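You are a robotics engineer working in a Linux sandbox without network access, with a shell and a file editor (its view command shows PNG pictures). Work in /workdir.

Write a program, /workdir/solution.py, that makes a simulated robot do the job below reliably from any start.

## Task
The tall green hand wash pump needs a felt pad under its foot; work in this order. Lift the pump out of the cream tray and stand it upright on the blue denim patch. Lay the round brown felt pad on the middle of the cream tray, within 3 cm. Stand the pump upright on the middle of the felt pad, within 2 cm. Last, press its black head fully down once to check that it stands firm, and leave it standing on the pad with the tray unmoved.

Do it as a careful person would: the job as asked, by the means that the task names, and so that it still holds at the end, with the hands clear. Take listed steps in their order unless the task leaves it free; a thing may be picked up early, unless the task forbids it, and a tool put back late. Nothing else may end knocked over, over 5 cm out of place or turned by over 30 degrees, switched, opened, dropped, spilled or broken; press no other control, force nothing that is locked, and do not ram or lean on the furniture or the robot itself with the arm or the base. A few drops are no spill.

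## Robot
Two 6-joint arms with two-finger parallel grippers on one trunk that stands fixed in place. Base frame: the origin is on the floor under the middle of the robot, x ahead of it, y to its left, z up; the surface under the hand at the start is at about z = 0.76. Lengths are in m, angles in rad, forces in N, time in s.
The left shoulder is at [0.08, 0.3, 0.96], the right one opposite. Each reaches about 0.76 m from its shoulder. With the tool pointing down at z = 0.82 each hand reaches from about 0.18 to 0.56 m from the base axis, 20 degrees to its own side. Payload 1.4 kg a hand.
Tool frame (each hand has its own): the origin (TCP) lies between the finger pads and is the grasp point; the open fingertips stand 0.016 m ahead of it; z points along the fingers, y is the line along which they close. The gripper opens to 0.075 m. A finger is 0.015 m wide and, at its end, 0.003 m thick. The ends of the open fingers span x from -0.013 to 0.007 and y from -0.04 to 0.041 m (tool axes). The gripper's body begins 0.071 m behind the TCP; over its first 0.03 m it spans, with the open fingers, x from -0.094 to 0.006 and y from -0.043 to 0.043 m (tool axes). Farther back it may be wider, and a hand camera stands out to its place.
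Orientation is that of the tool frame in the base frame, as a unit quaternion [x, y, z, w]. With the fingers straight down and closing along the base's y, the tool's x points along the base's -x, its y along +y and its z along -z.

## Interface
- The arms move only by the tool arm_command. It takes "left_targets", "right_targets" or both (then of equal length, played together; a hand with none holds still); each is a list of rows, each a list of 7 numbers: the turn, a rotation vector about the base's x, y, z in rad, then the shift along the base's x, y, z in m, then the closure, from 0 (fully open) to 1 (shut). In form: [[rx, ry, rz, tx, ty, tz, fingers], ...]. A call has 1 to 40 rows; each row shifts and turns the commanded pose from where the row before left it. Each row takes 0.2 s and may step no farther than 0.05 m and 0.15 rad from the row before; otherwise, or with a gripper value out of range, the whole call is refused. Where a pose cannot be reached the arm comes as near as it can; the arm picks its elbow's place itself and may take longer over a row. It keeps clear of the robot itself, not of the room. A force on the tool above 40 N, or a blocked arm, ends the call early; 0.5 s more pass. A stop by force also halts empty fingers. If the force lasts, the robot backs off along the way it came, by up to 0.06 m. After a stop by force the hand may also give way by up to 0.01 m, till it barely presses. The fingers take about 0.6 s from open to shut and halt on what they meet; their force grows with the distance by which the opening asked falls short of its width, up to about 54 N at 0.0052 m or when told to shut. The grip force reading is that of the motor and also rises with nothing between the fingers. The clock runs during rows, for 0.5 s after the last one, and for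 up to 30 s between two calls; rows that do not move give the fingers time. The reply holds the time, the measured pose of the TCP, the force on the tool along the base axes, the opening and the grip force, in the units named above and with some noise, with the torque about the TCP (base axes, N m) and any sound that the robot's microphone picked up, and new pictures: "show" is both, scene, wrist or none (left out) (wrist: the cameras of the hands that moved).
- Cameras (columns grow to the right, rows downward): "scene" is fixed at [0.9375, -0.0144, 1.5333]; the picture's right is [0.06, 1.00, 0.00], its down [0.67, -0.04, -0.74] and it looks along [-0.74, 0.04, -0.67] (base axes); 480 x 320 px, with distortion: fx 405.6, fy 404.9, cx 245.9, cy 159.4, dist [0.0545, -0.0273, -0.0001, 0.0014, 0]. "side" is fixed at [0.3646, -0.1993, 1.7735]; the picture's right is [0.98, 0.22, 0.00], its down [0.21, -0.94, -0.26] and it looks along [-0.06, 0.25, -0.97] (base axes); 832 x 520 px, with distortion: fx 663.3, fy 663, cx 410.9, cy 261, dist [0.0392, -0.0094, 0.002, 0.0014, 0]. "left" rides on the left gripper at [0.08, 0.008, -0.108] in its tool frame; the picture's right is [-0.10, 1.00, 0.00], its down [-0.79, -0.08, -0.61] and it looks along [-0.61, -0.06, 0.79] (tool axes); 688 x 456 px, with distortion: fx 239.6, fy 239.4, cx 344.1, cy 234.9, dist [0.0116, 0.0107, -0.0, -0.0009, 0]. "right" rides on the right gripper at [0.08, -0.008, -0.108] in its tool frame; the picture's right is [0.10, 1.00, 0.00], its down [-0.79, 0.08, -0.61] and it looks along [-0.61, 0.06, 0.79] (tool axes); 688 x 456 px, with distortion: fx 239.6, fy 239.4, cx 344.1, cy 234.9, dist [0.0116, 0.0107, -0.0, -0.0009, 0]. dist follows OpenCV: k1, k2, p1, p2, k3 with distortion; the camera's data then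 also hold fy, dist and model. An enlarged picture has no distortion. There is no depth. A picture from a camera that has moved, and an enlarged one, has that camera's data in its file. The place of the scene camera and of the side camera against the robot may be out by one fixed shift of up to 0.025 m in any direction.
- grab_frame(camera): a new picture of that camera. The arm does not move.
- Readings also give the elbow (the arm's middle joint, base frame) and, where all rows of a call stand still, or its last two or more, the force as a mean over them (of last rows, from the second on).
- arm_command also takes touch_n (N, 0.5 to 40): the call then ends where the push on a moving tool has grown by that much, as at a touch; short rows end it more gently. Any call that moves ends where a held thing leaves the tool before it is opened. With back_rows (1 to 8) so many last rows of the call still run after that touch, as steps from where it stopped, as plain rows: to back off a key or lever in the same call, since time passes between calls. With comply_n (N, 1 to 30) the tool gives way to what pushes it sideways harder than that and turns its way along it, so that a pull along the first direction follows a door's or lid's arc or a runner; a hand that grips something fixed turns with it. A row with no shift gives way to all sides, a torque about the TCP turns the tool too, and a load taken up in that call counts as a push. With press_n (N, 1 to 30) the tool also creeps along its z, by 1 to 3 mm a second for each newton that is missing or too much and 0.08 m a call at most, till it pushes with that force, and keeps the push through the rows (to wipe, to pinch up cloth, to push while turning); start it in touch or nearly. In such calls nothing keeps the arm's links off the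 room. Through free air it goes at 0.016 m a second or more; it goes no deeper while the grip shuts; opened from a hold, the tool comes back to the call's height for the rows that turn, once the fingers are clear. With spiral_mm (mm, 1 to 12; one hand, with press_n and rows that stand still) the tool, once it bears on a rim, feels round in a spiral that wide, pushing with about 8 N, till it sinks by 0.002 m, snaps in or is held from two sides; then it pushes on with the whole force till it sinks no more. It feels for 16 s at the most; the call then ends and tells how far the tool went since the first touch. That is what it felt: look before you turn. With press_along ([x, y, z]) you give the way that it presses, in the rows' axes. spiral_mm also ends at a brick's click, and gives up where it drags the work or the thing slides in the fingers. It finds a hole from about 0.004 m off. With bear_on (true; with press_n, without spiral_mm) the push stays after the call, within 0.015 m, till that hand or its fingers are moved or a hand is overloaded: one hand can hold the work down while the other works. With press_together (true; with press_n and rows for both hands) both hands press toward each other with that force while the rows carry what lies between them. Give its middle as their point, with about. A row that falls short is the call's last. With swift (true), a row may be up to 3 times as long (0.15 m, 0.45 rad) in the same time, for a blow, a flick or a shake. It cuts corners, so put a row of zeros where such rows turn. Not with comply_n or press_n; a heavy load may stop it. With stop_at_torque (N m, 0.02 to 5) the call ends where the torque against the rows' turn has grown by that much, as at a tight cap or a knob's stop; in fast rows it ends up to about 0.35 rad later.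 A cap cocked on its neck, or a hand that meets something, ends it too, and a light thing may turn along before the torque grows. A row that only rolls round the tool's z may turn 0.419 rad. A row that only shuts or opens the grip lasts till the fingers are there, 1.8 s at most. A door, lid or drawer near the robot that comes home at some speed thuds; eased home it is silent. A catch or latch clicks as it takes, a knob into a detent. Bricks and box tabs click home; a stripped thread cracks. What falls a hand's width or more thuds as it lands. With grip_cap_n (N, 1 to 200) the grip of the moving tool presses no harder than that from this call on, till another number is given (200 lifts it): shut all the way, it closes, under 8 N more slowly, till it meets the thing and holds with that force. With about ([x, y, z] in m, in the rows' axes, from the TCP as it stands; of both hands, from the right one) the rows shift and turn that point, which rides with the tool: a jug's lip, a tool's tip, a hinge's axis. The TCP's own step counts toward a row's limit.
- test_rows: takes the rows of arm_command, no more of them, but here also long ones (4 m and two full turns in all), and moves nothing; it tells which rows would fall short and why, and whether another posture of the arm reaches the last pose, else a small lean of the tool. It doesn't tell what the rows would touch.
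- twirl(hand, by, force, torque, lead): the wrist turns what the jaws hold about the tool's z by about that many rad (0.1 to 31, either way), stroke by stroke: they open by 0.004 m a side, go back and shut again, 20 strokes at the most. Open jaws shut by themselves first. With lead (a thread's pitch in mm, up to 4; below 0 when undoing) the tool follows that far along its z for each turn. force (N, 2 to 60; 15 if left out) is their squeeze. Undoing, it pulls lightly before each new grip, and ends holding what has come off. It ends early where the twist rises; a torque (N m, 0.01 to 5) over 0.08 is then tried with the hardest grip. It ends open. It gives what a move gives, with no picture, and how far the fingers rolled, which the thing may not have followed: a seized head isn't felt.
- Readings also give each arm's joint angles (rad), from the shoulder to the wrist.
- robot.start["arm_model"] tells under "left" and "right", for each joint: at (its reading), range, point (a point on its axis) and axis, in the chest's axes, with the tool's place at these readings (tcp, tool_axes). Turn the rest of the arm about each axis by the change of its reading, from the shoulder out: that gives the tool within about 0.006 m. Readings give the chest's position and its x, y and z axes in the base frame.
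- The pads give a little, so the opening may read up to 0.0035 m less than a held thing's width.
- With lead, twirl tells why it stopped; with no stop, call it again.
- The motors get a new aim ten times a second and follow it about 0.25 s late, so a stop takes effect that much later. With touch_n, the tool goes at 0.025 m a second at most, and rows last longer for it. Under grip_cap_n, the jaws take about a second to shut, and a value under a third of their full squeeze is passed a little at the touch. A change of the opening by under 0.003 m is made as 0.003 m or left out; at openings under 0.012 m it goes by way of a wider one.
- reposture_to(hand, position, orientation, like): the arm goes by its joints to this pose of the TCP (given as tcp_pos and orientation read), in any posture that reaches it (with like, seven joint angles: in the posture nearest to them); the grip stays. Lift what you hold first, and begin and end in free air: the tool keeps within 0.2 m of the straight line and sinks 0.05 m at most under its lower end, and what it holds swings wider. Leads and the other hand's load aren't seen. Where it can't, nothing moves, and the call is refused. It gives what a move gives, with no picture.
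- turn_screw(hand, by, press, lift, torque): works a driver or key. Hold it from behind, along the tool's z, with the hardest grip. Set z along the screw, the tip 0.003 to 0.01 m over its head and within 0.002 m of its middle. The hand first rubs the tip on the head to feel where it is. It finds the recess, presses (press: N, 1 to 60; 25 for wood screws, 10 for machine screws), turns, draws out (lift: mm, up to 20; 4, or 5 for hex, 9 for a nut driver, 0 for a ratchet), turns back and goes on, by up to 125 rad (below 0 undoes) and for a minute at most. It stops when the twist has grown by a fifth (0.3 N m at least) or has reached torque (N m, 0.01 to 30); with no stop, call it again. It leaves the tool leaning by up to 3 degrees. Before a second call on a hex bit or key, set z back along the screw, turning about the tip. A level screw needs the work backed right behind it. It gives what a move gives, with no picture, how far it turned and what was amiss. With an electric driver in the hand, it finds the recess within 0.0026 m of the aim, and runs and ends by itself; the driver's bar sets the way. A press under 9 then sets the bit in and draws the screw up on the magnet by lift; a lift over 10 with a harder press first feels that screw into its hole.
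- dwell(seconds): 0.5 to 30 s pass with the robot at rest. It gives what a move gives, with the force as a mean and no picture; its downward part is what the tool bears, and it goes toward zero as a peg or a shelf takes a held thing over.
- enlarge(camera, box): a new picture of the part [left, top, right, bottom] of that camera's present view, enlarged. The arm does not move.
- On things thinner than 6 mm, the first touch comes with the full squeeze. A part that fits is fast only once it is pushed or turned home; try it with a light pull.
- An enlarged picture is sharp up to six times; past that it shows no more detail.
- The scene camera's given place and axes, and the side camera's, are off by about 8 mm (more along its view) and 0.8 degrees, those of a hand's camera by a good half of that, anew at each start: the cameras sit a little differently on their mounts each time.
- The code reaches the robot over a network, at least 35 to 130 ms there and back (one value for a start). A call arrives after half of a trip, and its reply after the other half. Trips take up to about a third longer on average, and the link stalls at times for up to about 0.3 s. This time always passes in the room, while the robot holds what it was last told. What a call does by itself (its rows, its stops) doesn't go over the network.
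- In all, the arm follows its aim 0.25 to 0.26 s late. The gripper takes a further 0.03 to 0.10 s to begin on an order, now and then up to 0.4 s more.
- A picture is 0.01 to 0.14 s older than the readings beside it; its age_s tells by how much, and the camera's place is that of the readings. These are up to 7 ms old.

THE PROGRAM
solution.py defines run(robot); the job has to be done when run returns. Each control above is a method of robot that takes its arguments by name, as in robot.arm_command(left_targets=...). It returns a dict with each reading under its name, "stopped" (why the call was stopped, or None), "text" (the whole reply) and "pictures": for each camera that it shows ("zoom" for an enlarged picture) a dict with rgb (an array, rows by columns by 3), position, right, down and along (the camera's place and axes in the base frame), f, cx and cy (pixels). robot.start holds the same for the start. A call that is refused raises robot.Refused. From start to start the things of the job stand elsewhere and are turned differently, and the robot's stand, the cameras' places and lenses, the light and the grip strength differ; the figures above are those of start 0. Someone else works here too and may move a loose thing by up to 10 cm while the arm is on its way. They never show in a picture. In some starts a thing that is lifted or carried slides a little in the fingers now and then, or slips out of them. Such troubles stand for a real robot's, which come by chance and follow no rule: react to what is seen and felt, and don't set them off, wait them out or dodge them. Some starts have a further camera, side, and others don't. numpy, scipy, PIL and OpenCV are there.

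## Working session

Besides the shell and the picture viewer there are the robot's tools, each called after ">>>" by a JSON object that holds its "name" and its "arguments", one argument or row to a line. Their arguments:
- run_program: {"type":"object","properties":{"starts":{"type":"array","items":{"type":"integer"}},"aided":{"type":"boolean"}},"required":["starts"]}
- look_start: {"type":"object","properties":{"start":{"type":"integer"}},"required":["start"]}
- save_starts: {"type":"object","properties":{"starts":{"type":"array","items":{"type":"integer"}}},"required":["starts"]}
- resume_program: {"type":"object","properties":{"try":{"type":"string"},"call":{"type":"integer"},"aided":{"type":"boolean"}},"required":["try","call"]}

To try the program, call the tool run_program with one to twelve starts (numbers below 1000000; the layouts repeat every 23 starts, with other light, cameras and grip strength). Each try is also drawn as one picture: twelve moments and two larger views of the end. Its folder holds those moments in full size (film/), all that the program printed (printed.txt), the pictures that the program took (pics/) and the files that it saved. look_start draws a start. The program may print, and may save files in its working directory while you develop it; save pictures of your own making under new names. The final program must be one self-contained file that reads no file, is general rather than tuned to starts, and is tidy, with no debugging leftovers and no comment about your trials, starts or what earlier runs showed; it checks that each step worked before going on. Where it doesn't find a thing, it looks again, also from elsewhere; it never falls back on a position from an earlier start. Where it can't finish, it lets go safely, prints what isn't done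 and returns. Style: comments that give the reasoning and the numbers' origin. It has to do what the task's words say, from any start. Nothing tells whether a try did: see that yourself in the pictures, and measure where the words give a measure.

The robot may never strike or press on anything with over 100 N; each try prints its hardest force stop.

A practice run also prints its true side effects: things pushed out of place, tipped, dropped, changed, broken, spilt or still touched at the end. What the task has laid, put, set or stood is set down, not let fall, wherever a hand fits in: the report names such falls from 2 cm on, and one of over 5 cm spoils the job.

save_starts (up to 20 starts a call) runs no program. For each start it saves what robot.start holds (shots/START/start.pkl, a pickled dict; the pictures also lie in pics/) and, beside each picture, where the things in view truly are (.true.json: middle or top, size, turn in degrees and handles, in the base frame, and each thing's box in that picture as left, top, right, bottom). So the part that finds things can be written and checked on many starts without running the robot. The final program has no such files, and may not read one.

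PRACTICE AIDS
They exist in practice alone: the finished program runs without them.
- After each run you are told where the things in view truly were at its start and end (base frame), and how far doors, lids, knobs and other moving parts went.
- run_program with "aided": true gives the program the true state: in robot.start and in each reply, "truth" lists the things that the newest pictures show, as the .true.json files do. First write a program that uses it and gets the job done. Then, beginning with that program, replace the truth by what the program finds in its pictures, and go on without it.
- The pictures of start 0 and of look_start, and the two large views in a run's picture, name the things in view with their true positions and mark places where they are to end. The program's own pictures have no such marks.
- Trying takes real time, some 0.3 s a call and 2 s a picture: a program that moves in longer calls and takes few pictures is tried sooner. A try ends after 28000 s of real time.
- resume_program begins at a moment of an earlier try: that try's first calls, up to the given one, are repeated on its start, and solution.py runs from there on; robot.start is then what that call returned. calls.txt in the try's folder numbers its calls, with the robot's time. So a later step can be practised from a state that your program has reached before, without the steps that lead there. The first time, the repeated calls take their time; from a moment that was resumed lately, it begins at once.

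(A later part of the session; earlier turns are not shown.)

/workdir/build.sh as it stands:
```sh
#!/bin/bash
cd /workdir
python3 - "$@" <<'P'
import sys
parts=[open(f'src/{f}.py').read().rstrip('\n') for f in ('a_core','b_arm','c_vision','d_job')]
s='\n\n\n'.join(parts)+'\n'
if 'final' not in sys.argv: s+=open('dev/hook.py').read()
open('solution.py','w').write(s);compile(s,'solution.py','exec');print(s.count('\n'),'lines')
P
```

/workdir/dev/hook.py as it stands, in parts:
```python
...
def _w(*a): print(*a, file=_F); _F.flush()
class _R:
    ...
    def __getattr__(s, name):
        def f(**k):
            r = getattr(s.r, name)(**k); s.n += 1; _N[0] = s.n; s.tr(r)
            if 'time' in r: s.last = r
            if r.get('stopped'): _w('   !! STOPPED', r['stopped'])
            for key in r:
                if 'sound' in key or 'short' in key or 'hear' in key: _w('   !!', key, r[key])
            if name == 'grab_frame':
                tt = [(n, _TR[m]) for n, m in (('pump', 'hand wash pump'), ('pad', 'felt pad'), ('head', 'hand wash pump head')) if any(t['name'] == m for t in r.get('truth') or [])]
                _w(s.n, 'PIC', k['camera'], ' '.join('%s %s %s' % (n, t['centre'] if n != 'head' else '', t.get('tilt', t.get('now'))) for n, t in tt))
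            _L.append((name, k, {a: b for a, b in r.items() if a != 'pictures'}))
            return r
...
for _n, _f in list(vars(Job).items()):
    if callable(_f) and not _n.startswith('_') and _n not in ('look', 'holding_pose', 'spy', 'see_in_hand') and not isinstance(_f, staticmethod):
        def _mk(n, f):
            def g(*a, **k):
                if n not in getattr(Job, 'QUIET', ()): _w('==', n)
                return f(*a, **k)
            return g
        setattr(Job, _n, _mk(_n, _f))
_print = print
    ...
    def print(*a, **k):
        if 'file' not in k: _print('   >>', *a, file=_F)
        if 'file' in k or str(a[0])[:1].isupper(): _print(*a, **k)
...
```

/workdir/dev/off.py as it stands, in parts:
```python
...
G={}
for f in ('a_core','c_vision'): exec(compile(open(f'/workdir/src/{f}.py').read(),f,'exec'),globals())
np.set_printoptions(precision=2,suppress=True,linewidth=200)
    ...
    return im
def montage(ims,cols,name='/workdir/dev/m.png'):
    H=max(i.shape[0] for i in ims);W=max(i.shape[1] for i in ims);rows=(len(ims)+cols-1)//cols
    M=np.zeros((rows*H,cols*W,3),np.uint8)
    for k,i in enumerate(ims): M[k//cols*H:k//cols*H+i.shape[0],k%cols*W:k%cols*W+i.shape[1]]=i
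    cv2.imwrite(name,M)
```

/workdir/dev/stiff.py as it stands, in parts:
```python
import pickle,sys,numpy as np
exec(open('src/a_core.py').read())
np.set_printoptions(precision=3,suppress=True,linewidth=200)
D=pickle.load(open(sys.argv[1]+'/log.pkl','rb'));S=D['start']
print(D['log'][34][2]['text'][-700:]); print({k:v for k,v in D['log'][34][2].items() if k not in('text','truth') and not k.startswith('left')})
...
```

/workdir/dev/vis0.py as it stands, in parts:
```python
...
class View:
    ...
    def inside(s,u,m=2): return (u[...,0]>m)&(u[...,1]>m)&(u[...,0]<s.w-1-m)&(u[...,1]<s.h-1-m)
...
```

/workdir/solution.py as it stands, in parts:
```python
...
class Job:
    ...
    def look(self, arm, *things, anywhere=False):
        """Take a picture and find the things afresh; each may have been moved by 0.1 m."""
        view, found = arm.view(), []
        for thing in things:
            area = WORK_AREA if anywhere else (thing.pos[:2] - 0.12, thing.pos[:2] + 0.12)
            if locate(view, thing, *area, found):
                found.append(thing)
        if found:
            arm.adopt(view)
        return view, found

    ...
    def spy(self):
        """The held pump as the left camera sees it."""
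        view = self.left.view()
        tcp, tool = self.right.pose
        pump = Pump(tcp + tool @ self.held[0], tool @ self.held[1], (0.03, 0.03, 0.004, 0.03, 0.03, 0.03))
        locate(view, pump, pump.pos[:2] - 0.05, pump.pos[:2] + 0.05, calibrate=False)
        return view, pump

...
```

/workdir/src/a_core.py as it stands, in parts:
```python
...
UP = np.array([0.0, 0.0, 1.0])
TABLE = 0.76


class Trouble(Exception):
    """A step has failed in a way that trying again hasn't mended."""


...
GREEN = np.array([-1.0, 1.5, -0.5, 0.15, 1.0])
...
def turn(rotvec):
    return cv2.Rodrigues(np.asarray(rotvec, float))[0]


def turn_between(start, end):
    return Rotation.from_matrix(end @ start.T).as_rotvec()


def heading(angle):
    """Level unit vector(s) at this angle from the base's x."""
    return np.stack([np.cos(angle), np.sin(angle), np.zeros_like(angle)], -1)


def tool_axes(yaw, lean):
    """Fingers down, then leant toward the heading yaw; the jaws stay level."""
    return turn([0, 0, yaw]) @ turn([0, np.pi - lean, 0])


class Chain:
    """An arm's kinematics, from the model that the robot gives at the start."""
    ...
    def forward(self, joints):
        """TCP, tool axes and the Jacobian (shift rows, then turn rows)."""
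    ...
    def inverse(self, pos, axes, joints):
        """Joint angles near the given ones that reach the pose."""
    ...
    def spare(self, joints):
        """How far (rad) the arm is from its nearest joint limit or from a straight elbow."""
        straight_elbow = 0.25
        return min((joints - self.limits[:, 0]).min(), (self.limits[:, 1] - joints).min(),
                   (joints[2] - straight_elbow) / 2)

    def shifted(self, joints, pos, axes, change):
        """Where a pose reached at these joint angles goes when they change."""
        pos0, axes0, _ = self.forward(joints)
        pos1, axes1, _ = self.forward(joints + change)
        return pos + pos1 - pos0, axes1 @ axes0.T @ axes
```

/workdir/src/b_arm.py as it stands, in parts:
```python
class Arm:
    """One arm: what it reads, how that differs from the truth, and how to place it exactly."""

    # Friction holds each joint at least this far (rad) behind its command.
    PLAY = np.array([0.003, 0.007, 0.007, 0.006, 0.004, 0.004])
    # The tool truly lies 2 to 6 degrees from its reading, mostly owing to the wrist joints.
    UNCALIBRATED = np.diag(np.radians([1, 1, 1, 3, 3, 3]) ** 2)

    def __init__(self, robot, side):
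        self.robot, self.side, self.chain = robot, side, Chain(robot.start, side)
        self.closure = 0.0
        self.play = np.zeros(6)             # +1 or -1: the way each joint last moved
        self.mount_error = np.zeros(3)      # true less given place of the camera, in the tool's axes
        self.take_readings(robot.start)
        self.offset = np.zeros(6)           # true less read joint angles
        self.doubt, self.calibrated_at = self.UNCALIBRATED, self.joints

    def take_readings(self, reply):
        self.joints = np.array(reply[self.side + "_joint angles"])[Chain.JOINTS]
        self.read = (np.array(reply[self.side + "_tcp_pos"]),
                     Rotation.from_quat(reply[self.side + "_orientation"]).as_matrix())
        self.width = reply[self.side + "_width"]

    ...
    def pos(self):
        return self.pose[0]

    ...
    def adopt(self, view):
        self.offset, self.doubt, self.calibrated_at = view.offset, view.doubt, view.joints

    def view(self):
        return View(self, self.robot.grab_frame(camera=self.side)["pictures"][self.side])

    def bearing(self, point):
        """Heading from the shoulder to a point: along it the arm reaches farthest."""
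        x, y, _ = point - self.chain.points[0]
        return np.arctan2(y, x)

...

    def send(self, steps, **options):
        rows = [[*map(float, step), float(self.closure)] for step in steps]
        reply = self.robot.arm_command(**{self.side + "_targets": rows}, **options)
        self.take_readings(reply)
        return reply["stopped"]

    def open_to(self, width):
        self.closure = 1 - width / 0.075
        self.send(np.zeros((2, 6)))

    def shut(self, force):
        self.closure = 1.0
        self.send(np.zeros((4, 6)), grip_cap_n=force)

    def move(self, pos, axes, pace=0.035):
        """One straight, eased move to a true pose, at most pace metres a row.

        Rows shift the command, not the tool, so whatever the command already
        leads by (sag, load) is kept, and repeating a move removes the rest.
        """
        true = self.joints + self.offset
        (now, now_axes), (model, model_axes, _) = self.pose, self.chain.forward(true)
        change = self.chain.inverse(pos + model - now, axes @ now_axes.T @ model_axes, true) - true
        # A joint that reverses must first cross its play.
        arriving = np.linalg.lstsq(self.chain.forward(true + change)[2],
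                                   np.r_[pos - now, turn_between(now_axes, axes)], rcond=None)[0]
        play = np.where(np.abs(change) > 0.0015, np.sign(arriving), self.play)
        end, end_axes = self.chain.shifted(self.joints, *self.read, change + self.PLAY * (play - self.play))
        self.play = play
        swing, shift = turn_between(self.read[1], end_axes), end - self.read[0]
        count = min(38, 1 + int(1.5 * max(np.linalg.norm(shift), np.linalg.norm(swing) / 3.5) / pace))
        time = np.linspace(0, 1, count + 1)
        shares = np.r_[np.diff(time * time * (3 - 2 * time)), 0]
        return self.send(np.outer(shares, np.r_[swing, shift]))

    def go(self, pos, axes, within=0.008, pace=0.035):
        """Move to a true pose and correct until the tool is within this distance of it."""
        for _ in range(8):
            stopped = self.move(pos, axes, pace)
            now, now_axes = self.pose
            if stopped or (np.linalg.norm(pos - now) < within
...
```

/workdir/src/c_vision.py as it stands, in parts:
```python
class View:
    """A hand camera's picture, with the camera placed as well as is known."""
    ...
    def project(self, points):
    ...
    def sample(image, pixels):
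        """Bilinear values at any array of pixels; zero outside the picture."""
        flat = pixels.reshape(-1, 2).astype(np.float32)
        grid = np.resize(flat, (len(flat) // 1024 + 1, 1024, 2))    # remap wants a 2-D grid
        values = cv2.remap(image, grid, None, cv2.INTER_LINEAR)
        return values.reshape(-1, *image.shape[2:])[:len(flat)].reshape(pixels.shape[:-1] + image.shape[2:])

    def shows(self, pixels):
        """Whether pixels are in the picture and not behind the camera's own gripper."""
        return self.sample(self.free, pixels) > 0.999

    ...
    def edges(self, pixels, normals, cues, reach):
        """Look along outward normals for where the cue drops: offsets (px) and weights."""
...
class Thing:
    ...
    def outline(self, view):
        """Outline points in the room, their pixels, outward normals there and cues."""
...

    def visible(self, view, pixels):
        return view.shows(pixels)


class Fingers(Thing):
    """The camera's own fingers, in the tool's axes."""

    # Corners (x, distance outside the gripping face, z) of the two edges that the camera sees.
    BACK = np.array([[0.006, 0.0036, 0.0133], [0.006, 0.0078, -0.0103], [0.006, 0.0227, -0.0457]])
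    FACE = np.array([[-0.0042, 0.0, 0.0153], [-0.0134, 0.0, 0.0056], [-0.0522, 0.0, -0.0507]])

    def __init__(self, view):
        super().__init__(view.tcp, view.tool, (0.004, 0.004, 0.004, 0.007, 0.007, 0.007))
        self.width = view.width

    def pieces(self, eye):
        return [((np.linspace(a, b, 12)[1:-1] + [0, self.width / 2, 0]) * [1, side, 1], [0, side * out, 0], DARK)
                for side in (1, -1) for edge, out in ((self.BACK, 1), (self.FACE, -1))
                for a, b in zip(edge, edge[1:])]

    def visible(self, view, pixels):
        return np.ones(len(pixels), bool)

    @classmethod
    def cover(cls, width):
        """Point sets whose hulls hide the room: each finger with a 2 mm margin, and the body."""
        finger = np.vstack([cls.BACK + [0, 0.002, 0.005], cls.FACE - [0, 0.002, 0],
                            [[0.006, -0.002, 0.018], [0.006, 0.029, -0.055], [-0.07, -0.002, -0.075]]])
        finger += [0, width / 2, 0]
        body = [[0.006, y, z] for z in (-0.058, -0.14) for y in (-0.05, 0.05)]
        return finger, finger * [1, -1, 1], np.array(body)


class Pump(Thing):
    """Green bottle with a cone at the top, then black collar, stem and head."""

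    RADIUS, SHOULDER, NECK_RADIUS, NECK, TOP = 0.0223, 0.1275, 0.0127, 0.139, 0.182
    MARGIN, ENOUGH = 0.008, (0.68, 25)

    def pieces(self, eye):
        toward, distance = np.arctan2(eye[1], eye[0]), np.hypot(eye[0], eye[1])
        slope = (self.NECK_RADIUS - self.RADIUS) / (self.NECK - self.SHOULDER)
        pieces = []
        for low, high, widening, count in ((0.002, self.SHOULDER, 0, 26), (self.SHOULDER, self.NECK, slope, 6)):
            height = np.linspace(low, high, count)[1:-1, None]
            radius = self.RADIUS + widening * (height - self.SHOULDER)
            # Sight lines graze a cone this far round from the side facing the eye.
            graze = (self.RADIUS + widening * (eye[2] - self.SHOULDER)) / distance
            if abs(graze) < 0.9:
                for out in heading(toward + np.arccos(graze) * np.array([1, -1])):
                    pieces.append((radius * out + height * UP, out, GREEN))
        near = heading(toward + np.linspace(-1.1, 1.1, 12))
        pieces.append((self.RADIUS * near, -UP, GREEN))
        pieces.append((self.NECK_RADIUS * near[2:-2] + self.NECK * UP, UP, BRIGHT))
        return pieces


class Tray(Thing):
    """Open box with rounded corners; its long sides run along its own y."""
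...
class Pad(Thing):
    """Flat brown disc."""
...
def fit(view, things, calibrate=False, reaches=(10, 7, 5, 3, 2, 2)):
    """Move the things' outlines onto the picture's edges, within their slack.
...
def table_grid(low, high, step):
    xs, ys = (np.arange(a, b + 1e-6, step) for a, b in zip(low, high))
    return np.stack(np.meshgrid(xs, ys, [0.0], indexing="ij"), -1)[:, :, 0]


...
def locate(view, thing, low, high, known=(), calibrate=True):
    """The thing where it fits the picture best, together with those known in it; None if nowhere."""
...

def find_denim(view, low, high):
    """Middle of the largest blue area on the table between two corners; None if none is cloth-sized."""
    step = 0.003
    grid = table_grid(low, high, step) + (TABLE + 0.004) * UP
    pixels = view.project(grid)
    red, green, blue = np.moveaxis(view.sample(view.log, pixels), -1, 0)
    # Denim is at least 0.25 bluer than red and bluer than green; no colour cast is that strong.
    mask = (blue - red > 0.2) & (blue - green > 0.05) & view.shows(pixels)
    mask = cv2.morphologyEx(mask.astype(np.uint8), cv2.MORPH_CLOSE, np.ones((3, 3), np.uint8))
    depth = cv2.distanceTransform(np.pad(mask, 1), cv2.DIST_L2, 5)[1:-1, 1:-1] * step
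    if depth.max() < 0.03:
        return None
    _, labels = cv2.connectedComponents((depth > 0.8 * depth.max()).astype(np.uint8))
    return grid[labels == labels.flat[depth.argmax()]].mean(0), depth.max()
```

```bash
cd /workdir && python3 - <<'E'
import re
s=open('src/c_vision.py').read()
s=s.replace("""    RADIUS, SHOULDER, NECK_RADIUS, NECK, TOP = 0.0223, 0.1275, 0.0127, 0.139, 0.182
""","""    RADIUS, SHOULDER, NECK_RADIUS, NECK, TOP = 0.0233, 0.1275, 0.0135, 0.139, 0.182
    BLUR = 0.0025       # its colour ends 0.6 px, or this many rad, inside its outline
""")
s=s.replace("""        slope = (self.NECK_RADIUS - self.RADIUS) / (self.NECK - self.SHOULDER)
        pieces = []
""","""        slope = (self.NECK_RADIUS - self.RADIUS) / (self.NECK - self.SHOULDER)
        body, pieces = self.RADIUS - self.BLUR * distance, []
""")
s=s.replace("radius = self.RADIUS + widening * (height - self.SHOULDER)","radius = body + widening * (height - self.SHOULDER)")
s=s.replace("graze = (self.RADIUS + widening","graze = (body + widening")
s=s.replace("pieces.append((self.RADIUS * near, -UP, GREEN))","pieces.append((body * near, -UP, GREEN))")
open('src/c_vision.py','w').write(s)
E
cat > dev/rep.py <<'E'
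"""offline replay helpers for runs with the hook's log.pkl"""
import pickle,sys,glob,os
for f in ('a_core','b_arm','c_vision'): exec(compile(open(f'/workdir/src/{f}.py').read(),f,'exec'),globals())
np.set_printoptions(precision=1,suppress=True,linewidth=200)
def load(d): return pickle.load(open(d+'/log.pkl','rb'))
def mkview(D,rec):
    a=Arm.__new__(Arm);vars(a).update(copy.deepcopy(rec['arm']));a.chain=Chain(D['start'],a.side)
    pic=dict(rec['pic']);pic['rgb']=cv2.imdecode(pic['rgb'],1);return View(a,pic)
def rec(D,n): return [r for r in D['views'] if r['n']==n][-1]
def draw(view, things, sc=2):
    im = np.clip(view.rgb - 12, 0, 255).astype(np.uint8)[..., ::-1].copy()
    im = cv2.resize(im, None, fx=sc, fy=sc, interpolation=cv2.INTER_CUBIC)
    T = lambda a: tuple(np.clip((a + .5) * sc - .5, -99, 9999).round().astype(int).tolist())
    for t in things:
        _, px, n, cues = t.outline(view); o, w = view.edges(px, n, cues, 2); sh = t.visible(view, px)
        for a, oo, ww, s in zip(px, o, w, sh):
            if s: cv2.circle(im, T(a), 1, (255, 0, 0) if ww > 0 and abs(oo) < 1.2 else (0, 0, 255), -1)
    return im
def montage(ims,cols,name='/workdir/dev/m.png'):
    H=max(i.shape[0] for i in ims);W=max(i.shape[1] for i in ims);rows=(len(ims)+cols-1)//cols
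    M=np.zeros((rows*H,cols*W,3),np.uint8)
    for k,i in enumerate(ims): M[k//cols*H:k//cols*H+i.shape[0],k%cols*W:k%cols*W+i.shape[1]]=i
    cv2.imwrite(name,M)
E
cat > dev/t5.py <<'E'
from rep import *
D=load('/workdir/runs/005_start0')
for R,B in ((.0223,0),(.0233,.0025),(.0233,.001),(.0238,.004),(.023,.001)):
    Pump.RADIUS,Pump.BLUR=R,B;out=[]
    for n in (7,9,11,13,85,88,90,116,120,122,124,165):
        r=rec(D,n);v=mkview(D,r);c=r['calls'][0];p=Pump(c[2]['pos']);locate(v,p,*c[3])
        h=heading(v.arm.bearing(p.pos));out.append('%d:%.1f(%.2f)'%(n,p.pos@h*1000,p.support))
    print(R,B,*out)
E
cd dev && python3 t5.py
```

```text
0.0223 0 7:354.5(1.00) 9:349.1(0.91) 11:348.5(0.89) 13:342.9(0.83) 85:333.2(0.87) 88:332.2(0.83) 90:329.3(0.79) 116:349.0(0.89) 120:349.0(1.00) 122:347.2(0.97) 124:345.8(1.00) 165:350.8(0.96)
0.0233 0.0025 7:357.8(1.00) 9:349.6(0.93) 11:349.5(0.91) 13:346.6(0.90) 85:333.9(0.89) 88:333.3(0.93) 90:332.9(0.83) 116:350.1(0.92) 120:353.5(1.00) 122:350.4(0.97) 124:349.2(1.00) 165:355.2(0.96)
0.0233 0.001 7:364.6(0.96) 9:351.4(0.86) 11:350.2(0.93) 13:347.6(0.90) 85:334.9(0.92) 88:334.0(0.93) 90:333.5(0.86) 116:352.4(0.89) 120:357.8(1.00) 122:351.9(1.00) 124:350.8(1.00) 165:360.6(0.96)
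0.0238 0.004 7:358.9(1.00) 9:350.4(0.93) 11:349.9(0.92) 13:348.1(0.83) 85:334.3(0.89) 88:333.8(0.95) 90:333.8(0.89) 116:350.4(0.92) 120:354.9(1.00) 122:351.5(1.00) 124:350.6(1.00) 165:356.3(0.95)
0.023 0.001 7:361.2(1.00) 9:350.3(0.91) 11:349.5(0.91) 13:346.5(0.90) 85:333.9(0.91) 88:333.3(0.93) 90:332.8(0.83) 116:350.3(0.91) 120:354.3(1.00) 122:350.3(0.97) 124:348.9(1.00) 165:356.6(0.95)
```

```bash
cd /workdir && python3 - <<'E'
s=open('src/a_core.py').read()
s=s.replace('''class Trouble(Exception):
    """A step has failed in a way that trying again hasn't mended."""
''','''class Setback(Exception):
    """A step has gone wrong; with the hands free again it can be tried anew."""
''')
s=s.replace('''        """How far (rad) the arm is from its nearest joint limit or from a straight elbow."""
        straight_elbow = 0.25
        return min((joints - self.limits[:, 0]).min(), (self.limits[:, 1] - joints).min(),
                   (joints[2] - straight_elbow) / 2)
''','''        """How far (rad) the arm is from its nearest joint limit or an end of the elbow's use."""
        straight, folded = 0.6, 2.9     # past these the arm is at full stretch or meets itself
        return min((joints - self.limits[:, 0]).min(), (self.limits[:, 1] - joints).min(),
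                   joints[2] - straight, folded - joints[2])
''')
open('src/a_core.py','w').write(s)
s=open('src/c_vision.py').read()
s=s.replace("0.0233, 0.1275, 0.0135, 0.139, 0.182","0.0235, 0.1275, 0.0135, 0.139, 0.182").replace("BLUR = 0.0025       # its colour ends 0.6 px, or this many rad, inside its outline","BLUR = 0.004        # its colour ends one pixel, or this many rad, inside its outline")
open('src/c_vision.py','w').write(s)
E
cat > dev/t6.py <<'E'
from rep import *
D=load('/workdir/runs/005_start0');S=D['start']
class R: start=S
a=Arm(R,'right');np.set_printoptions(precision=2)
print(a.chain.limits.T)
for lean in (70,60,50,40,30):
  for z in (0.869,0.9,0.99):
    out=[]
    for r in (0.22,0.26,0.30,0.34,0.38,.56,.62,.66,.7,.72):
        p=a.chain.points[0]*[1,1,0]+r*heading(0.3)+z*UP;ax=tool_axes(.3,np.radians(lean))
        q=a.chain.inverse(p,ax,a.joints);ok=np.linalg.norm(a.chain.forward(q)[0]-p)<.001
        out.append('%.2f:%5.2f/%5.2f%s'%(r,q[2],q[3],' ' if ok else 'X'))
    print(lean,z,*out)
E
cd dev && python3 t6.py
```

```text
[[-2.58 -1.54  0.03 -1.54  0.03 -2.06]
 [ 3.02  2.06  3.05  1.54  3.11  2.06]]
70 0.869 0.22: 3.26/ 0.14  0.26: 3.22/-0.81  0.30: 3.09/-1.03  0.34: 2.94/-1.05  0.38: 2.78/-1.02  0.56: 1.99/-0.70  0.62: 1.67/-0.54  0.66: 1.41/-0.42  0.70: 1.09/-0.26  0.72: 0.88/-0.15 
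70 0.9 0.22: 3.14/ 0.22  0.26: 3.11/-0.36  0.30: 3.02/-0.66  0.34: 2.89/-0.78  0.38: 2.74/-0.81  0.56: 1.97/-0.59  0.62: 1.64/-0.45  0.66: 1.39/-0.33  0.70: 1.06/-0.18  0.72: 0.84/-0.07 
70 0.99 0.22: 2.78/ 0.41  0.26: 2.77/ 0.16  0.30: 2.72/-0.05  0.34: 2.64/-0.19  0.38: 2.53/-0.29  0.56: 1.82/-0.27  0.62: 1.49/-0.16  0.66: 1.22/-0.05  0.70: 0.83/ 0.12  0.72: 0.47/ 0.29 
60 0.869 0.22: 3.12/ 0.04  0.26: 3.05/-0.36  0.30: 2.93/-0.54  0.34: 2.79/-0.60  0.38: 2.64/-0.61  0.56: 1.84/-0.35  0.62: 1.49/-0.20  0.66: 1.19/-0.06  0.70: 0.77/ 0.15  0.72: 0.28/ 0.39X
60 0.9 0.22: 3.00/ 0.22  0.26: 2.95/-0.10  0.30: 2.85/-0.30  0.34: 2.73/-0.39  0.38: 2.59/-0.43  0.56: 1.80/-0.25  0.62: 1.45/-0.10  0.66: 1.14/ 0.03  0.70: 0.68/ 0.25  0.72: 0.48/ 0.35X
60 0.99 0.22: 2.63/ 0.53  0.26: 2.61/ 0.34  0.30: 2.54/ 0.19  0.34: 2.46/ 0.08  0.38: 2.34/ 0.02  0.56: 1.60/ 0.07  0.62: 1.23/ 0.20  0.66: 0.86/ 0.36  0.70: 0.43/ 0.55X 0.72: 0.43/ 0.54X
50 0.869 0.22: 2.97/ 0.13  0.26: 2.88/-0.09  0.30: 2.76/-0.21  0.34: 2.63/-0.26  0.38: 2.48/-0.26  0.56: 1.63/-0.01  0.62: 1.23/ 0.17  0.66: 0.83/ 0.35  0.70: 0.43/ 0.54X 0.72: 0.43/ 0.54X
50 0.9 0.22: 2.85/ 0.31  0.26: 2.78/ 0.10  0.30: 2.68/-0.02  0.34: 2.55/-0.09  0.38: 2.41/-0.11  0.56: 1.58/ 0.09  0.62: 1.16/ 0.27  0.66: 0.73/ 0.47  0.70: 0.43/ 0.60X 0.72: 0.43/ 0.59X
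50 0.99 0.22: 2.49/ 0.66  0.26: 2.44/ 0.51  0.30: 2.37/ 0.41  0.34: 2.27/ 0.33  0.38: 2.15/ 0.29  0.56: 1.33/ 0.42  0.62: 0.82/ 0.62  0.66: 0.43/ 0.79X 0.70: 0.43/ 0.76X 0.72: 0.43/ 0.75X
40 0.869 0.22: 2.81/ 0.26  0.26: 2.71/ 0.13  0.30: 2.59/ 0.06  0.34: 2.45/ 0.03  0.38: 2.29/ 0.04  0.56: 1.37/ 0.34  0.62: 0.82/ 0.58  0.66: 0.43/ 0.77X 0.70: 0.43/ 0.75X 0.72: 0.43/ 0.76X
40 0.9 0.22: 2.71/ 0.43  0.26: 2.61/ 0.30  0.30: 2.50/ 0.22  0.34: 2.37/ 0.18  0.38: 2.22/ 0.18  0.56: 1.30/ 0.44  0.62: 0.70/ 0.71  0.66: 0.43/ 0.82X 0.70: 0.43/ 0.81X 0.72: 0.43/ 0.81X
40 0.99 0.22: 2.35/ 0.79  0.26: 2.28/ 0.69  0.30: 2.19/ 0.61  0.34: 2.08/ 0.57  0.38: 1.94/ 0.55  0.56: 0.95/ 0.79  0.62: 0.43/ 1.00X 0.66: 0.43/ 0.98X 0.70: 0.43/ 0.97X 0.72: 0.43/ 0.98X
30 0.869 0.22: 2.66/ 0.40  0.26: 2.54/ 0.33  0.30: 2.41/ 0.29  0.34: 2.26/ 0.29  0.38: 2.09/ 0.32  0.56: 1.01/ 0.71  0.62: 0.43/ 0.97X 0.66: 0.43/ 0.96X 0.70: 0.43/ 0.96X 0.72: 0.43/ 0.97X
30 0.9 0.22: 2.56/ 0.56  0.26: 2.45/ 0.48  0.30: 2.32/ 0.44  0.34: 2.18/ 0.43  0.38: 2.02/ 0.44  0.56: 0.90/ 0.83  0.62: 0.43/ 1.03X 0.66: 0.43/ 1.01X 0.70: 0.43/ 1.02X 0.72: 0.43/ 1.02X
30 0.99 0.22: 2.21/ 0.93  0.26: 2.12/ 0.86  0.30: 2.01/ 0.81  0.34: 1.88/ 0.79  0.38: 1.72/ 0.80  0.56: 0.43/ 1.23X 0.62: 0.43/ 1.18X 0.66: 0.43/ 1.17X 0.70: 0.43/ 1.17X 0.72: 0.43/ 1.18X
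```

```bash
cd /workdir && python3 - <<'E'
s=open('src/b_arm.py').read()
i=s.index("    def send(self")
s=s[:i]+'''    def send(self, steps, **options):
        """Play rows; False if they fell short of a pose that is out of reach."""
        rows = [[*map(float, step), float(self.closure)] for step in steps]
        reply = self.robot.arm_command(**{self.side + "_targets": rows}, **options)
        self.take_readings(reply)
        if reply["stopped"]:
            raise Setback(f"the {self.side} arm was stopped: {reply['stopped']}")
        return not any("out of reach" in key for key in reply)

    def open_to(self, width):
        self.closure = 1 - width / self.WIDEST
        self.send(np.zeros((2, 6)))

    def shut(self, force):
        self.closure = 1.0
        self.send(np.zeros((4, 6)), grip_cap_n=force)

    def lead(self, joints):
        """How far (rad) the command has to be ahead of these joint angles to hold them."""
        return self.chain.forward(joints)[2][2] * self.load / self.STIFFNESS + self.PLAY * self.play

    def move(self, pos, axes, pace=0.035, load=None):
        """One straight, eased move to a true pose, at most pace metres a row.

        Rows shift the command, not the tool, so whatever else the command
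        leads by is kept, and repeating a move removes what error is left.
        """
        true = self.joints + self.offset
        (now, now_axes), (model, model_axes, _) = self.pose, self.chain.forward(true)
        change = self.chain.inverse(pos + model - now, axes @ now_axes.T @ model_axes, true) - true
        start, start_axes = self.chain.shifted(self.joints, *self.read, self.lead(self.joints))
        # A joint that reverses must first cross its play.
        arriving = np.linalg.lstsq(self.chain.forward(true + change)[2],
                                   np.r_[pos - now, turn_between(now_axes, axes)], rcond=None)[0]
        self.play = np.where(np.abs(change) > 0.0015, np.sign(arriving), self.play)
        self.load = self.load if load is None else load
        end, end_axes = self.chain.shifted(self.joints, *self.read, change + self.lead(self.joints + change))
        swing, shift = turn_between(start_axes, end_axes), end - start
        count = min(38, 1 + int(1.5 * max(np.linalg.norm(shift), np.linalg.norm(swing) / 3.5) / pace))
        time = np.linspace(0, 1, count + 1)
        shares = np.r_[np.diff(time * time * (3 - 2 * time)), 0]
        return self.send(np.outer(shares, np.r_[swing, shift]))

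    def go(self, pos, axes, within=0.008, pace=0.035, load=None):
        """Move to a true pose and correct until the tool is within this distance of it."""
        for _ in range(6):
            in_reach = self.move(pos, axes, pace, load)
            now, now_axes = self.pose
            if not in_reach or (np.linalg.norm(pos - now) < within
                                and np.linalg.norm(turn_between(now_axes, axes)) < 0.01 + 3 * within):
                break

    def travel(self, pos, axes, within=0.008):
        """Go up, across and down, so as to pass over the standing pump."""
        now, now_axes = self.pose
        if np.linalg.norm((pos - now)[:2]) > 0.04:
            if now[2] < OVERHEAD - 0.02:
                self.move(np.r_[now[:2], OVERHEAD], now_axes)
            if pos[2] < OVERHEAD - 0.02:
                self.move(np.r_[pos[:2], OVERHEAD], axes)
        self.go(pos, axes, within)

    def touch_down(self, pos, axes, below=0.015):
        """Sink onto whatever is at pos, or up to this far below it; False if nothing is there.

        The force reading is mostly friction at these loads, but the arm is a
        soft spring: two steps of 2 mm that it refuses are a push of about 1 N.
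        Nothing is corrected sideways near the touch, as that would drag the tray.
        """
        step, refused = 0.002, 0
        self.move(pos + 3 * step * UP, axes, 0.01)
        while refused < 2 and self.pos[2] > pos[2] - below:
            before, axes = self.pose
            self.move(before - step * UP, axes)
            refused = refused + 1 if before[2] - self.pos[2] < step / 2 else 0
        return refused == 2
'''
s=s.replace('''    # Friction holds each''','''    WIDEST = 0.075
    # Motor torque (N m) per radian that a joint lags its command, from the force and joint readings.
    STIFFNESS = np.array([80, 80, 80, 10, 10, 10])
    # Friction holds each''')
s=s.replace('''        self.closure = 0.0
        self.play''','''        self.closure = 0.0
        self.load = 0.0                     # upward force (N) that the tool is told to exert
        self.play''')
open('src/b_arm.py','w').write(s)
s=open('src/a_core.py').read()
s=s.replace("TABLE = 0.76\n","TABLE = 0.76\nOVERHEAD = TABLE + 0.225     # a TCP this high has fingers and camera above the standing pump\n")
open('src/a_core.py','w').write(s)

s=open('src/c_vision.py').read()
i=s.index("def find_denim")
s=s[:i]+'''def is_denim(view, points):
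    """Whether points on the table look like denim: bluer than any colour cast makes a grey."""
    pixels = view.project(points)
    red, green, blue = np.moveaxis(view.sample(view.log, pixels), -1, 0)
    return (blue - red > 0.2) & (blue - green > 0.05) & view.shows(pixels)


def find_denim(view, low, high):
    """Middle of the patch's upper face, looked for between two corners; None if it doesn't show."""
    step, thickness = 0.003, 0.004
    grid = table_grid(low, high, step) + (TABLE + thickness) * UP
    mask = cv2.morphologyEx(is_denim(view, grid).astype(np.uint8), cv2.MORPH_OPEN, np.ones((3, 3), np.uint8))
    best = None
    for outline in cv2.findContours(mask, cv2.RETR_EXTERNAL, cv2.CHAIN_APPROX_NONE)[0]:
        # The enclosing rectangle bridges what the pump or a hand hides.
        (column, row), sides, _ = cv2.minAreaRect(outline)
        short, long = np.sort(sides) * step
        area = cv2.contourArea(outline)
        if 0.07 < short < 0.17 and 0.10 < long < 0.22 and (best is None or area > best[0]):
            best = area, grid[0, 0] + [row * step, column * step, 0]
    return best and best[1]


def clutter(view, around, radius):
    """Points near a place on the table where something other than wood shows."""
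    grid = table_grid(around[:2] - radius, around[:2] + radius, 0.006) + TABLE * UP
    pixels = view.project(grid)
    colour, shown = np.diff(view.sample(view.log, pixels), axis=-1), view.shows(pixels)
    # Grain and shadow change the wood's hue by up to 0.25.
    odd = shown & (np.abs(colour - np.median(colour[shown], 0)).max(-1) > 0.45)
    return grid[cv2.morphologyEx(odd.astype(np.uint8), cv2.MORPH_OPEN, np.ones((3, 3), np.uint8)) > 0]
'''
s=s.replace('''    def visible(self, view, pixels):
        # Where the outline is green''','''    def inside(self, points):
        """How far points are within the walls, seen from above; negative outside."""
        beyond = np.abs((points - self.pos) @ self.axes)[..., :2] - self.HALF
        return -np.linalg.norm(np.maximum(beyond, 0), axis=-1) - np.minimum(beyond.max(-1), 0)

    def visible(self, view, pixels):
        # Where the outline is green''')
s=s.replace('''    @classmethod
    def cover(cls, width):''','''    @classmethod
    def skin(cls, width):
        """Points along the fingers' edges and round the camera: what could touch a neighbour."""
        finger = np.vstack([np.linspace(a, b, 6) for edge in (cls.BACK, cls.FACE) for a, b in zip(edge, edge[1:])])
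        finger += [0, width / 2, 0]
        camera = [[x, y, z] for x in (0.06, 0.1) for y in (-0.025, 0.025) for z in (-0.09, -0.125)]
        return np.vstack([finger, finger * [1, -1, 1], camera])

    @classmethod
    def cover(cls, width):''')
open('src/c_vision.py','w').write(s)
E
cat > src/d_job.py <<'E'
WORK_AREA = np.array([0.29, -0.42]), np.array([0.70, 0.48])
LOOKOUTS = {"left": [(0.48, 0.05), (0.48, 0.28), (0.45, -0.15)],
            "right": [(0.48, 0.02), (0.48, -0.22), (0.45, 0.15)]}
TIP = np.array([0.003, 0.0, 0.016])
HOLD_HEIGHT, PUMP_WEIGHT, CARRY_HEIGHT = 0.105, 2.7, TABLE + 0.052
ATTEMPTS = 5


def apart(a, b):
    return np.linalg.norm((a - b)[:2])


class Job:
    def __init__(self, robot):
        self.robot, self.left, self.right = robot, Arm(robot, "left"), Arm(robot, "right")
        middle = np.r_[np.mean(WORK_AREA, 0), TABLE]
        self.pump, self.tray, self.pad = Pump(middle + Tray.FLOOR * UP), Tray(middle), Pad(middle)
        self.denim = None
        self.held = None        # while the pump is held: its foot and axes in the tool's axes
        self.lean = None
        self.between = np.zeros(3)   # a place as the left arm has it, less as the right arm has it

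    # ---- seeing

    def look(self, arm, *things, anywhere=False):
        """Take a picture and find the things afresh; each may have been moved by 0.1 m."""
        view, found = arm.view(), []
        for thing in things:
            area = WORK_AREA if anywhere else (thing.pos[:2] - 0.12, thing.pos[:2] + 0.12)
            if locate(view, thing, *area, found):
                found.append(thing)
        if found:
            arm.adopt(view)
        return view if len(found) == len(things) else None

    def watch(self, arm, point, back=0.2):
        yaw = arm.bearing(point)
        for back in back + np.array([0, -0.04, 0.04, -0.08, 0.08, 0.12, 0.16]):
            pose = np.r_[(point - back * heading(yaw))[:2], OVERHEAD - 0.015], tool_axes(yaw, np.radians(35))
            if arm.spare(*pose) > 0.05:
                break
        arm.travel(*pose)

    def find(self, arm, *things):
        """Look from where the hand is, then from other places, until all the things show."""
        view = self.look(arm, *things)
        for spot in [things[0].pos[:2], *LOOKOUTS[arm.side]]:
            if view:
                break
            self.watch(arm, np.r_[spot, TABLE], 0.17)
            view = self.look(arm, *things, anywhere=True)
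        if not view:
            raise Setback("can't see the " + " and the ".join(type(thing).__name__.lower() for thing in things))
        return view

    def find_patch(self):
        """Have the left camera find the denim patch."""
        for spot, back in ((self.denim, 0.36), (self.denim, 0.3), (self.tray.pos, 0.24), (self.tray.pos + [0, -0.3, 0], 0.36)):
            if spot is not None:
                self.watch(self.left, spot, back)
                denim = find_denim(self.left.view(), *WORK_AREA)
                if denim is not None:
                    self.denim = denim
                    return
        raise Setback("can't see the denim patch")

    def survey(self):
        for arm in (self.left, self.right):
            view = View(arm, self.robot.start["pictures"][arm.side])
            fingers = Fingers(view)
            fit(view, [fingers], reaches=(16, 12, 8, 5, 3, 2, 2))
            arm.mount_error = (view.tcp - fingers.pos) @ view.tool
        self.watch(self.left, np.r_[LOOKOUTS["left"][0], TABLE], 0.23)
        self.look(self.left, self.pump, self.tray, self.pad, anywhere=True)
        self.watch(self.left, self.tray.pos)
        self.denim = find_denim(self.find(self.left, self.pump, self.tray), *WORK_AREA)
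        print("denim", self.denim is not None and self.denim * 1000)
        self.tray_at_start = self.tray.pos
        if self.denim is None:
            self.find_patch()
        self.watch(self.right, self.pump.pos, 0.16)
        self.find(self.right, self.pump, self.tray)
        self.between = (self.tray_at_start - self.tray.pos) * [1, 1, 0]

    # ---- the pump

    def facing(self, point, back, lean):
        yaw = self.right.bearing(point)
        for lean in lean - np.radians([0, 10, 20, 30]) * (back > 0.04):
            pose = point - back * heading(yaw), tool_axes(yaw, lean)
            if self.right.spare(*pose) > 0:
                break
        return pose

    def grasp_pump(self, goal):
        arm = self.right
        self.find(arm, self.pump)
        self.lean = max(np.radians([60, 70, 50]), key=lambda lean: min(0.1, *(
            arm.spare(*self.facing(place + HOLD_HEIGHT * UP, 0, lean)) for place in (self.pump.pos, goal))))
        for back, rise, go in ((0.11, 0.03, arm.travel), (0.055, 0.0, arm.go), (0.0, 0.0, arm.go)):
            aimed = self.pump.pos
            go(*self.facing(aimed + (HOLD_HEIGHT + rise) * UP, back, self.lean), 0.003 + back / 20)
            if not self.look(arm, self.pump) or apart(self.pump.pos, aimed) > 0.008 + back / 5:
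                raise Setback("the pump isn't where it was")
        arm.go(*self.facing(self.pump.pos + HOLD_HEIGHT * UP, 0, self.lean), 0.003)
        arm.shut(40)
        tcp, tool = arm.pose
        self.held = (self.pump.pos - tcp) @ tool, tool.T
        self.see_in_hand()

    def holds_pump(self):
        return self.held is not None and abs(self.right.width - 2 * Pump.RADIUS) < 0.005

    def held_pump(self, slack):
        tcp, tool = self.right.pose
        return Pump(tcp + tool @ self.held[0], tool @ self.held[1], slack)

    def see_in_hand(self):
        """Find where the pump sits in the fingers; it may have slid down in them."""
        if not self.holds_pump():
            raise Setback("the pump isn't in the fingers")
        view, trials = self.right.view(), []
        for slid in (0, 0.012, 0.024):
            pump = self.held_pump((0.003, 0.003, 0.01, 0.04, 0.04, 0.04))
            pump.pos -= slid * UP
            fit(view, [pump], reaches=(16, 12, 8, 5, 3, 2, 2))
            trials.append(pump)
        pump = max(trials, key=lambda trial: trial.support)
        if pump.seen:
            self.held = (pump.pos - view.tcp) @ view.tool, view.tool.T @ pump.axes

    def holding_pose(self, foot):
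        """The right hand's pose that has the held pump upright with its foot here."""
        axes = tool_axes(self.right.bearing(foot), self.lean)
        axes = turn(np.cross(axes @ self.held[1][:, 2], UP)) @ axes
        return foot - axes @ self.held[0], axes

    def carry(self, *places):
        arm = self.right
        for place in (self.held_pump(0).pos, *places):
            arm.go(*self.holding_pose(np.r_[place[:2], CARRY_HEIGHT]), 0.004, 0.015, PUMP_WEIGHT)
            self.see_in_hand()

    def spy(self, height_slack):
        """The held pump as the left camera sees it."""
        view = self.left.view()
        pump = self.held_pump((0.03, 0.03, height_slack, 0.03, 0.03, 0.03))
        pump.pos += self.between
        if not locate(view, pump, pump.pos[:2] - 0.03, pump.pos[:2] + 0.03, calibrate=False):
            raise Setback("the left camera can't see the held pump")
        return pump

    def set_down(self, foot):
        arm = self.right
        arm.go(*self.holding_pose(foot + 0.016 * UP), 0.003, 0.012)
        if not arm.touch_down(*self.holding_pose(foot), 0.03):
            raise Setback("the pump met nothing to stand on")

    def let_go(self, height):
        arm = self.right
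        arm.move(*arm.pose, 0.01, load=0)
        self.pump, self.held = Pump(np.r_[self.held_pump(0).pos[:2], height]), None
        arm.open_to(Arm.WIDEST)
        self.back_off()

    def back_off(self):
        arm = self.right
        pos = arm.pos
        arm.go(*self.facing(pos + 0.005 * UP, 0.055, self.lean), 0.01, 0.015)
        arm.go(*self.facing(pos + 0.03 * UP, 0.11, self.lean))

    def pump_to_denim(self):
        if self.held is None:
            self.grasp_pump(self.denim)
        for _ in range(3):
            aimed = self.denim
            self.carry(aimed - self.between)
            self.find_patch()
            print("denim", self.denim * 1000)
            if apart(self.denim, aimed) < 0.015:
                break
        self.set_down(self.denim - self.between)
        self.let_go(self.denim[2])
        view = self.find(self.right, self.pump)
        ring = self.pump.pos + 0.032 * heading(self.right.bearing(self.pump.pos) + np.linspace(0.9, 5.4, 16))
        print("ring", is_denim(view, ring).mean(), view.shows(view.project(ring)).mean())
        if is_denim(view, ring).sum() < 0.8 * view.shows(view.project(ring)).sum():
            raise Setback("the pump isn't on the denim patch")

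    # ---- the pad

    def pad_grip(self, view):
        """Heading off the arm's own, lean and opening with which the left hand fits round the pad."""
        arm, choices = self.left, []
        others = clutter(view, self.pad.pos, 0.16)
        others = others[(self.tray.inside(others) < -0.04) & (np.linalg.norm(others - self.pad.pos, axis=1) > 0.025)]
        for lean in np.radians([25, 35, 45]):
            if self.pad_pose(self.tray.pos + 0.06 * UP, 0, lean)[2] < 0.1:
                continue
            for twist in np.radians(np.arange(-100, 101, 20)):
                pos, axes, spare = self.pad_pose(self.pad.pos, twist, lean)
                if min(spare, self.pad_pose(self.pad.pos + 0.07 * UP, twist, lean)[2]) < 0.05:
                    continue
                skin = pos + Fingers.skin(0.044) @ axes.T
                room = np.hypot(self.tray.inside(skin), np.maximum(skin[:, 2] - TABLE - Tray.RIM, 0)).min()
                if len(others):
                    across = np.linalg.norm((skin[:, None] - others)[..., :2], axis=-1).min(1)
                    room = min(room, np.hypot(across, np.maximum(skin[:, 2] - TABLE - 0.06, 0)).min())
                choices.append((min(room, 0.018) - 0.003 * abs(twist) - 0.01 * lean, twist, lean, room))
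        if not choices:
            raise Setback("the pad is out of reach")
        print("grip", np.array(max(choices)) * [1000, 57.3, 57.3, 1000], len(others))
        return max(choices)[1:3]

    def pad_pose(self, place, twist, lean):
        axes = tool_axes(self.left.bearing(place) + twist, lean)
        pos = place - axes @ TIP
        return pos, axes, self.left.spare(pos, axes)

    def holds_pad(self):
        return self.left.closure == 1 and abs(self.left.width - 2 * Pad.RADIUS + 0.002) < 0.005

    def pad_off_middle(self):
        self.watch(self.left, self.tray.pos)
        self.find(self.left, self.pad, self.tray)
        return apart(self.pad.pos, self.tray.pos)

    def lay_pad(self):
        arm = self.left
        self.watch(arm, self.pad.pos, 0.1)
        view = self.find(arm, self.pad, self.tray)
        self.pad.pos[2] = TABLE + Tray.FLOOR * (self.tray.inside(self.pad.pos) > 0)
        twist, lean = self.pad_grip(view)
        arm.open_to(0.044)
        for rise, go in ((0.07, arm.travel), (0.018, arm.go)):
            aimed = self.pad.pos
            go(*self.pad_pose(aimed + rise * UP, twist, lean)[:2], 0.002 + rise / 25)
            if not self.look(arm, self.pad) or apart(self.pad.pos, aimed) > 0.004 + rise / 5:
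                raise Setback("the pad isn't where it was")
        if not arm.touch_down(*self.pad_pose(self.pad.pos, twist, lean)[:2]):
            raise Setback("the fingers didn't reach the table")
        arm.shut(10)
        for place, turned in ((self.pad.pos, twist), (self.tray.pos, 0)):
            if not self.holds_pad():
                raise Setback("the pad isn't in the fingers")
            arm.go(*self.pad_pose(np.r_[place[:2], TABLE + 0.047], turned, lean)[:2], 0.004, 0.02)
        self.look(arm, self.tray)
        middle = self.tray.pos + Tray.FLOOR * UP
        arm.go(*self.pad_pose(middle + 0.016 * UP, 0, lean)[:2], 0.003, 0.02)
        arm.touch_down(*self.pad_pose(middle, 0, lean)[:2])
        arm.open_to(0.044)
        self.pad = Pad(middle)
        arm.go(arm.pos + 0.05 * UP, arm.pose[1], 0.01, 0.015)
        arm.open_to(Arm.WIDEST)
        if self.pad_off_middle() > 0.015:
            raise Setback("the pad isn't on the middle of the tray")

    def pump_to_pad(self):
        arm = self.right
        self.grasp_pump(self.tray.pos)
        self.carry(self.tray.pos - self.between + self.tray.axes @ [0, -0.065, 0])
        if self.pad_off_middle() > 0.022:
            self.pump_to_denim()
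            self.lay_pad()
            raise Setback("the pad had left the middle of the tray")
        top = np.r_[self.pad.pos[:2], TABLE + Tray.FLOOR + Pad.HEIGHT]
        self.carry(top - self.between)
        for touching in (False, True, True, True):
            if touching:
                self.set_down(top - self.between)
                self.between[2] = top[2] - self.held_pump(0).pos[2]
            else:
                arm.go(*self.holding_pose(top + 0.02 * UP - self.between), 0.003, 0.012)
            pump = self.spy(0.001 if touching else 0.004)
            self.between = pump.pos - self.held_pump(0).pos
            self.held = self.held[0], arm.pose[1].T @ pump.axes
            print("spy", (pump.pos - top) * 1000, self.between * 1000, np.degrees(pump.axes[:2, 2]))
            if touching and apart(pump.pos, top) < 0.0035:
                break
            if touching:
                arm.move(arm.pos + 0.01 * UP, arm.pose[1], 0.01)
        self.let_go(top[2])
        self.check_on_pad()
        self.find(arm, self.pump, self.tray)

    def check_on_pad(self):
        pump = Pump(np.r_[self.pad.pos[:2], self.pump.pos[2]])
        if not locate(self.left.view(), pump, pump.pos[:2] - 0.05, pump.pos[:2] + 0.05, calibrate=False):
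            raise Setback("the pump isn't standing upright on the pad")
        print("onpad", (pump.pos - self.pad.pos) * 1000)
        if apart(pump.pos, self.pad.pos) > 0.008:
            raise Setback("the pump isn't on the middle of the pad")

    # ---- pressing

    def tip_height(self):
        """How far the right fingertips are above the pump's foot, as their own camera sees it."""
        view = self.right.view()
        pump = Pump(self.pump.pos, slack=(0.004, 0.004, 0.01, 0.03, 0.03, 0.03))
        fit(view, [pump], reaches=(16, 12, 8, 5, 3, 2, 2))
        return (view.tcp + view.tool @ TIP - pump.pos) @ pump.axes[:, 2]

    def press(self):
        arm = self.right
        axes = tool_axes(arm.bearing(self.pump.pos), self.lean)
        head = (Pump.TOP * UP - axes @ TIP)
        arm.shut(30)
        for back, rise in ((0.08, 0.025), (0.0, 0.016)):
            aimed = self.pump.pos
            arm.go(*self.facing(aimed + head + rise * UP, back, self.lean), 0.003, 0.02)
        if not self.look(arm, self.pump) or apart(self.pump.pos, aimed) > 0.012:
            raise Setback("the pump isn't where it was")
        aim = (self.pump.pos + aimed) / 2 + head
        if not arm.touch_down(aim, axes):
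            raise Setback("the fingers missed the pump's head")
        heights, sink = [self.tip_height()], 0.002
        for load in np.arange(1.5, 20, 1.5):
            before = arm.pos[2]
            arm.move(np.r_[aim[:2], before - sink], axes, 0.01, -load)
            sink = np.clip(before - arm.pos[2], 0.0005, 0.003)
            heights.append(self.tip_height())
            print("tip", load, heights[-1] * 1000)
            if heights[0] - heights[-1] > 0.008 and heights[-3] - heights[-1] < 0.001:
                break
        for load in np.linspace(load, 0, 7)[1:]:
            arm.move(np.r_[aim[:2], arm.pos[2] + 0.003], axes, 0.012, -load)
        arm.go(aim + 0.02 * UP, axes, 0.004, 0.012)
        arm.go(*self.facing(aim + 0.03 * UP, 0.11, self.lean))
        self.check_on_pad()

    # ---- setbacks

    def free_hands(self):
        arm = self.right
        if self.holds_pump():
            self.carry(self.pump.pos)
            self.set_down(self.pump.pos)
            self.let_go(self.pump.pos[2])
        elif arm.pos[2] < OVERHEAD - 0.02:
            if self.held is not None:
                self.pump.pos[:2], self.held = self.held_pump(0).pos[:2], None
            arm.move(*arm.pose, 0.01, load=0)
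            arm.open_to(Arm.WIDEST)
            self.back_off()
        arm = self.left
        if arm.closure == 1:
            arm.open_to(0.044)
        arm.move(np.r_[arm.pos[:2], OVERHEAD], arm.pose[1], 0.025)

    def attempt(self, step):
        for _ in range(ATTEMPTS):
            try:
                step()
                return True
            except Setback as setback:
                print("Setback:", setback)
                self.free_hands()
        return False


def run(robot):
    job = Job(robot)
    for step in (job.survey, job.pump_to_denim, job.lay_pad, job.pump_to_pad, job.press):
        if not job.attempt(step):
            print("Not done:", step.__name__)
            return
E
sed -i "s/_n not in ('look', 'holding_pose', 'spy', 'see_in_hand')/_n not in ('look', 'holding_pose', 'spy', 'see_in_hand', 'facing', 'holds_pump', 'held_pump', 'pad_pose', 'holds_pad', 'tip_height', 'attempt')/" dev/hook.py
python3 - <<'E'
s=open('/workdir/dev/hook.py').read()
s=s.replace("""            def g(*a, **k):
                if n not in getattr(Job, 'QUIET', ()): _w('==', n)
                return f(*a, **k)
""","""            def g(*a, **k):
                if n not in getattr(Job, 'QUIET', ()): _w('==', n)
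                return f(*a, **k)
            g.__name__ = n
""")
s=s.replace("if 'sound' in key or 'short' in key or 'hear' in key:","if 'sound' in key or 'short' in key or 'hear' in key or 'reach' in key:")
s=s.replace("""('head', 'hand wash pump head'))""","""('head', 'hand wash pump head'), ('tray', 'guest tray'), ('denim', 'denim patch'))""")
open('/workdir/dev/hook.py','w').write(s)
E
./build.sh
```

```text
1039 lines
```

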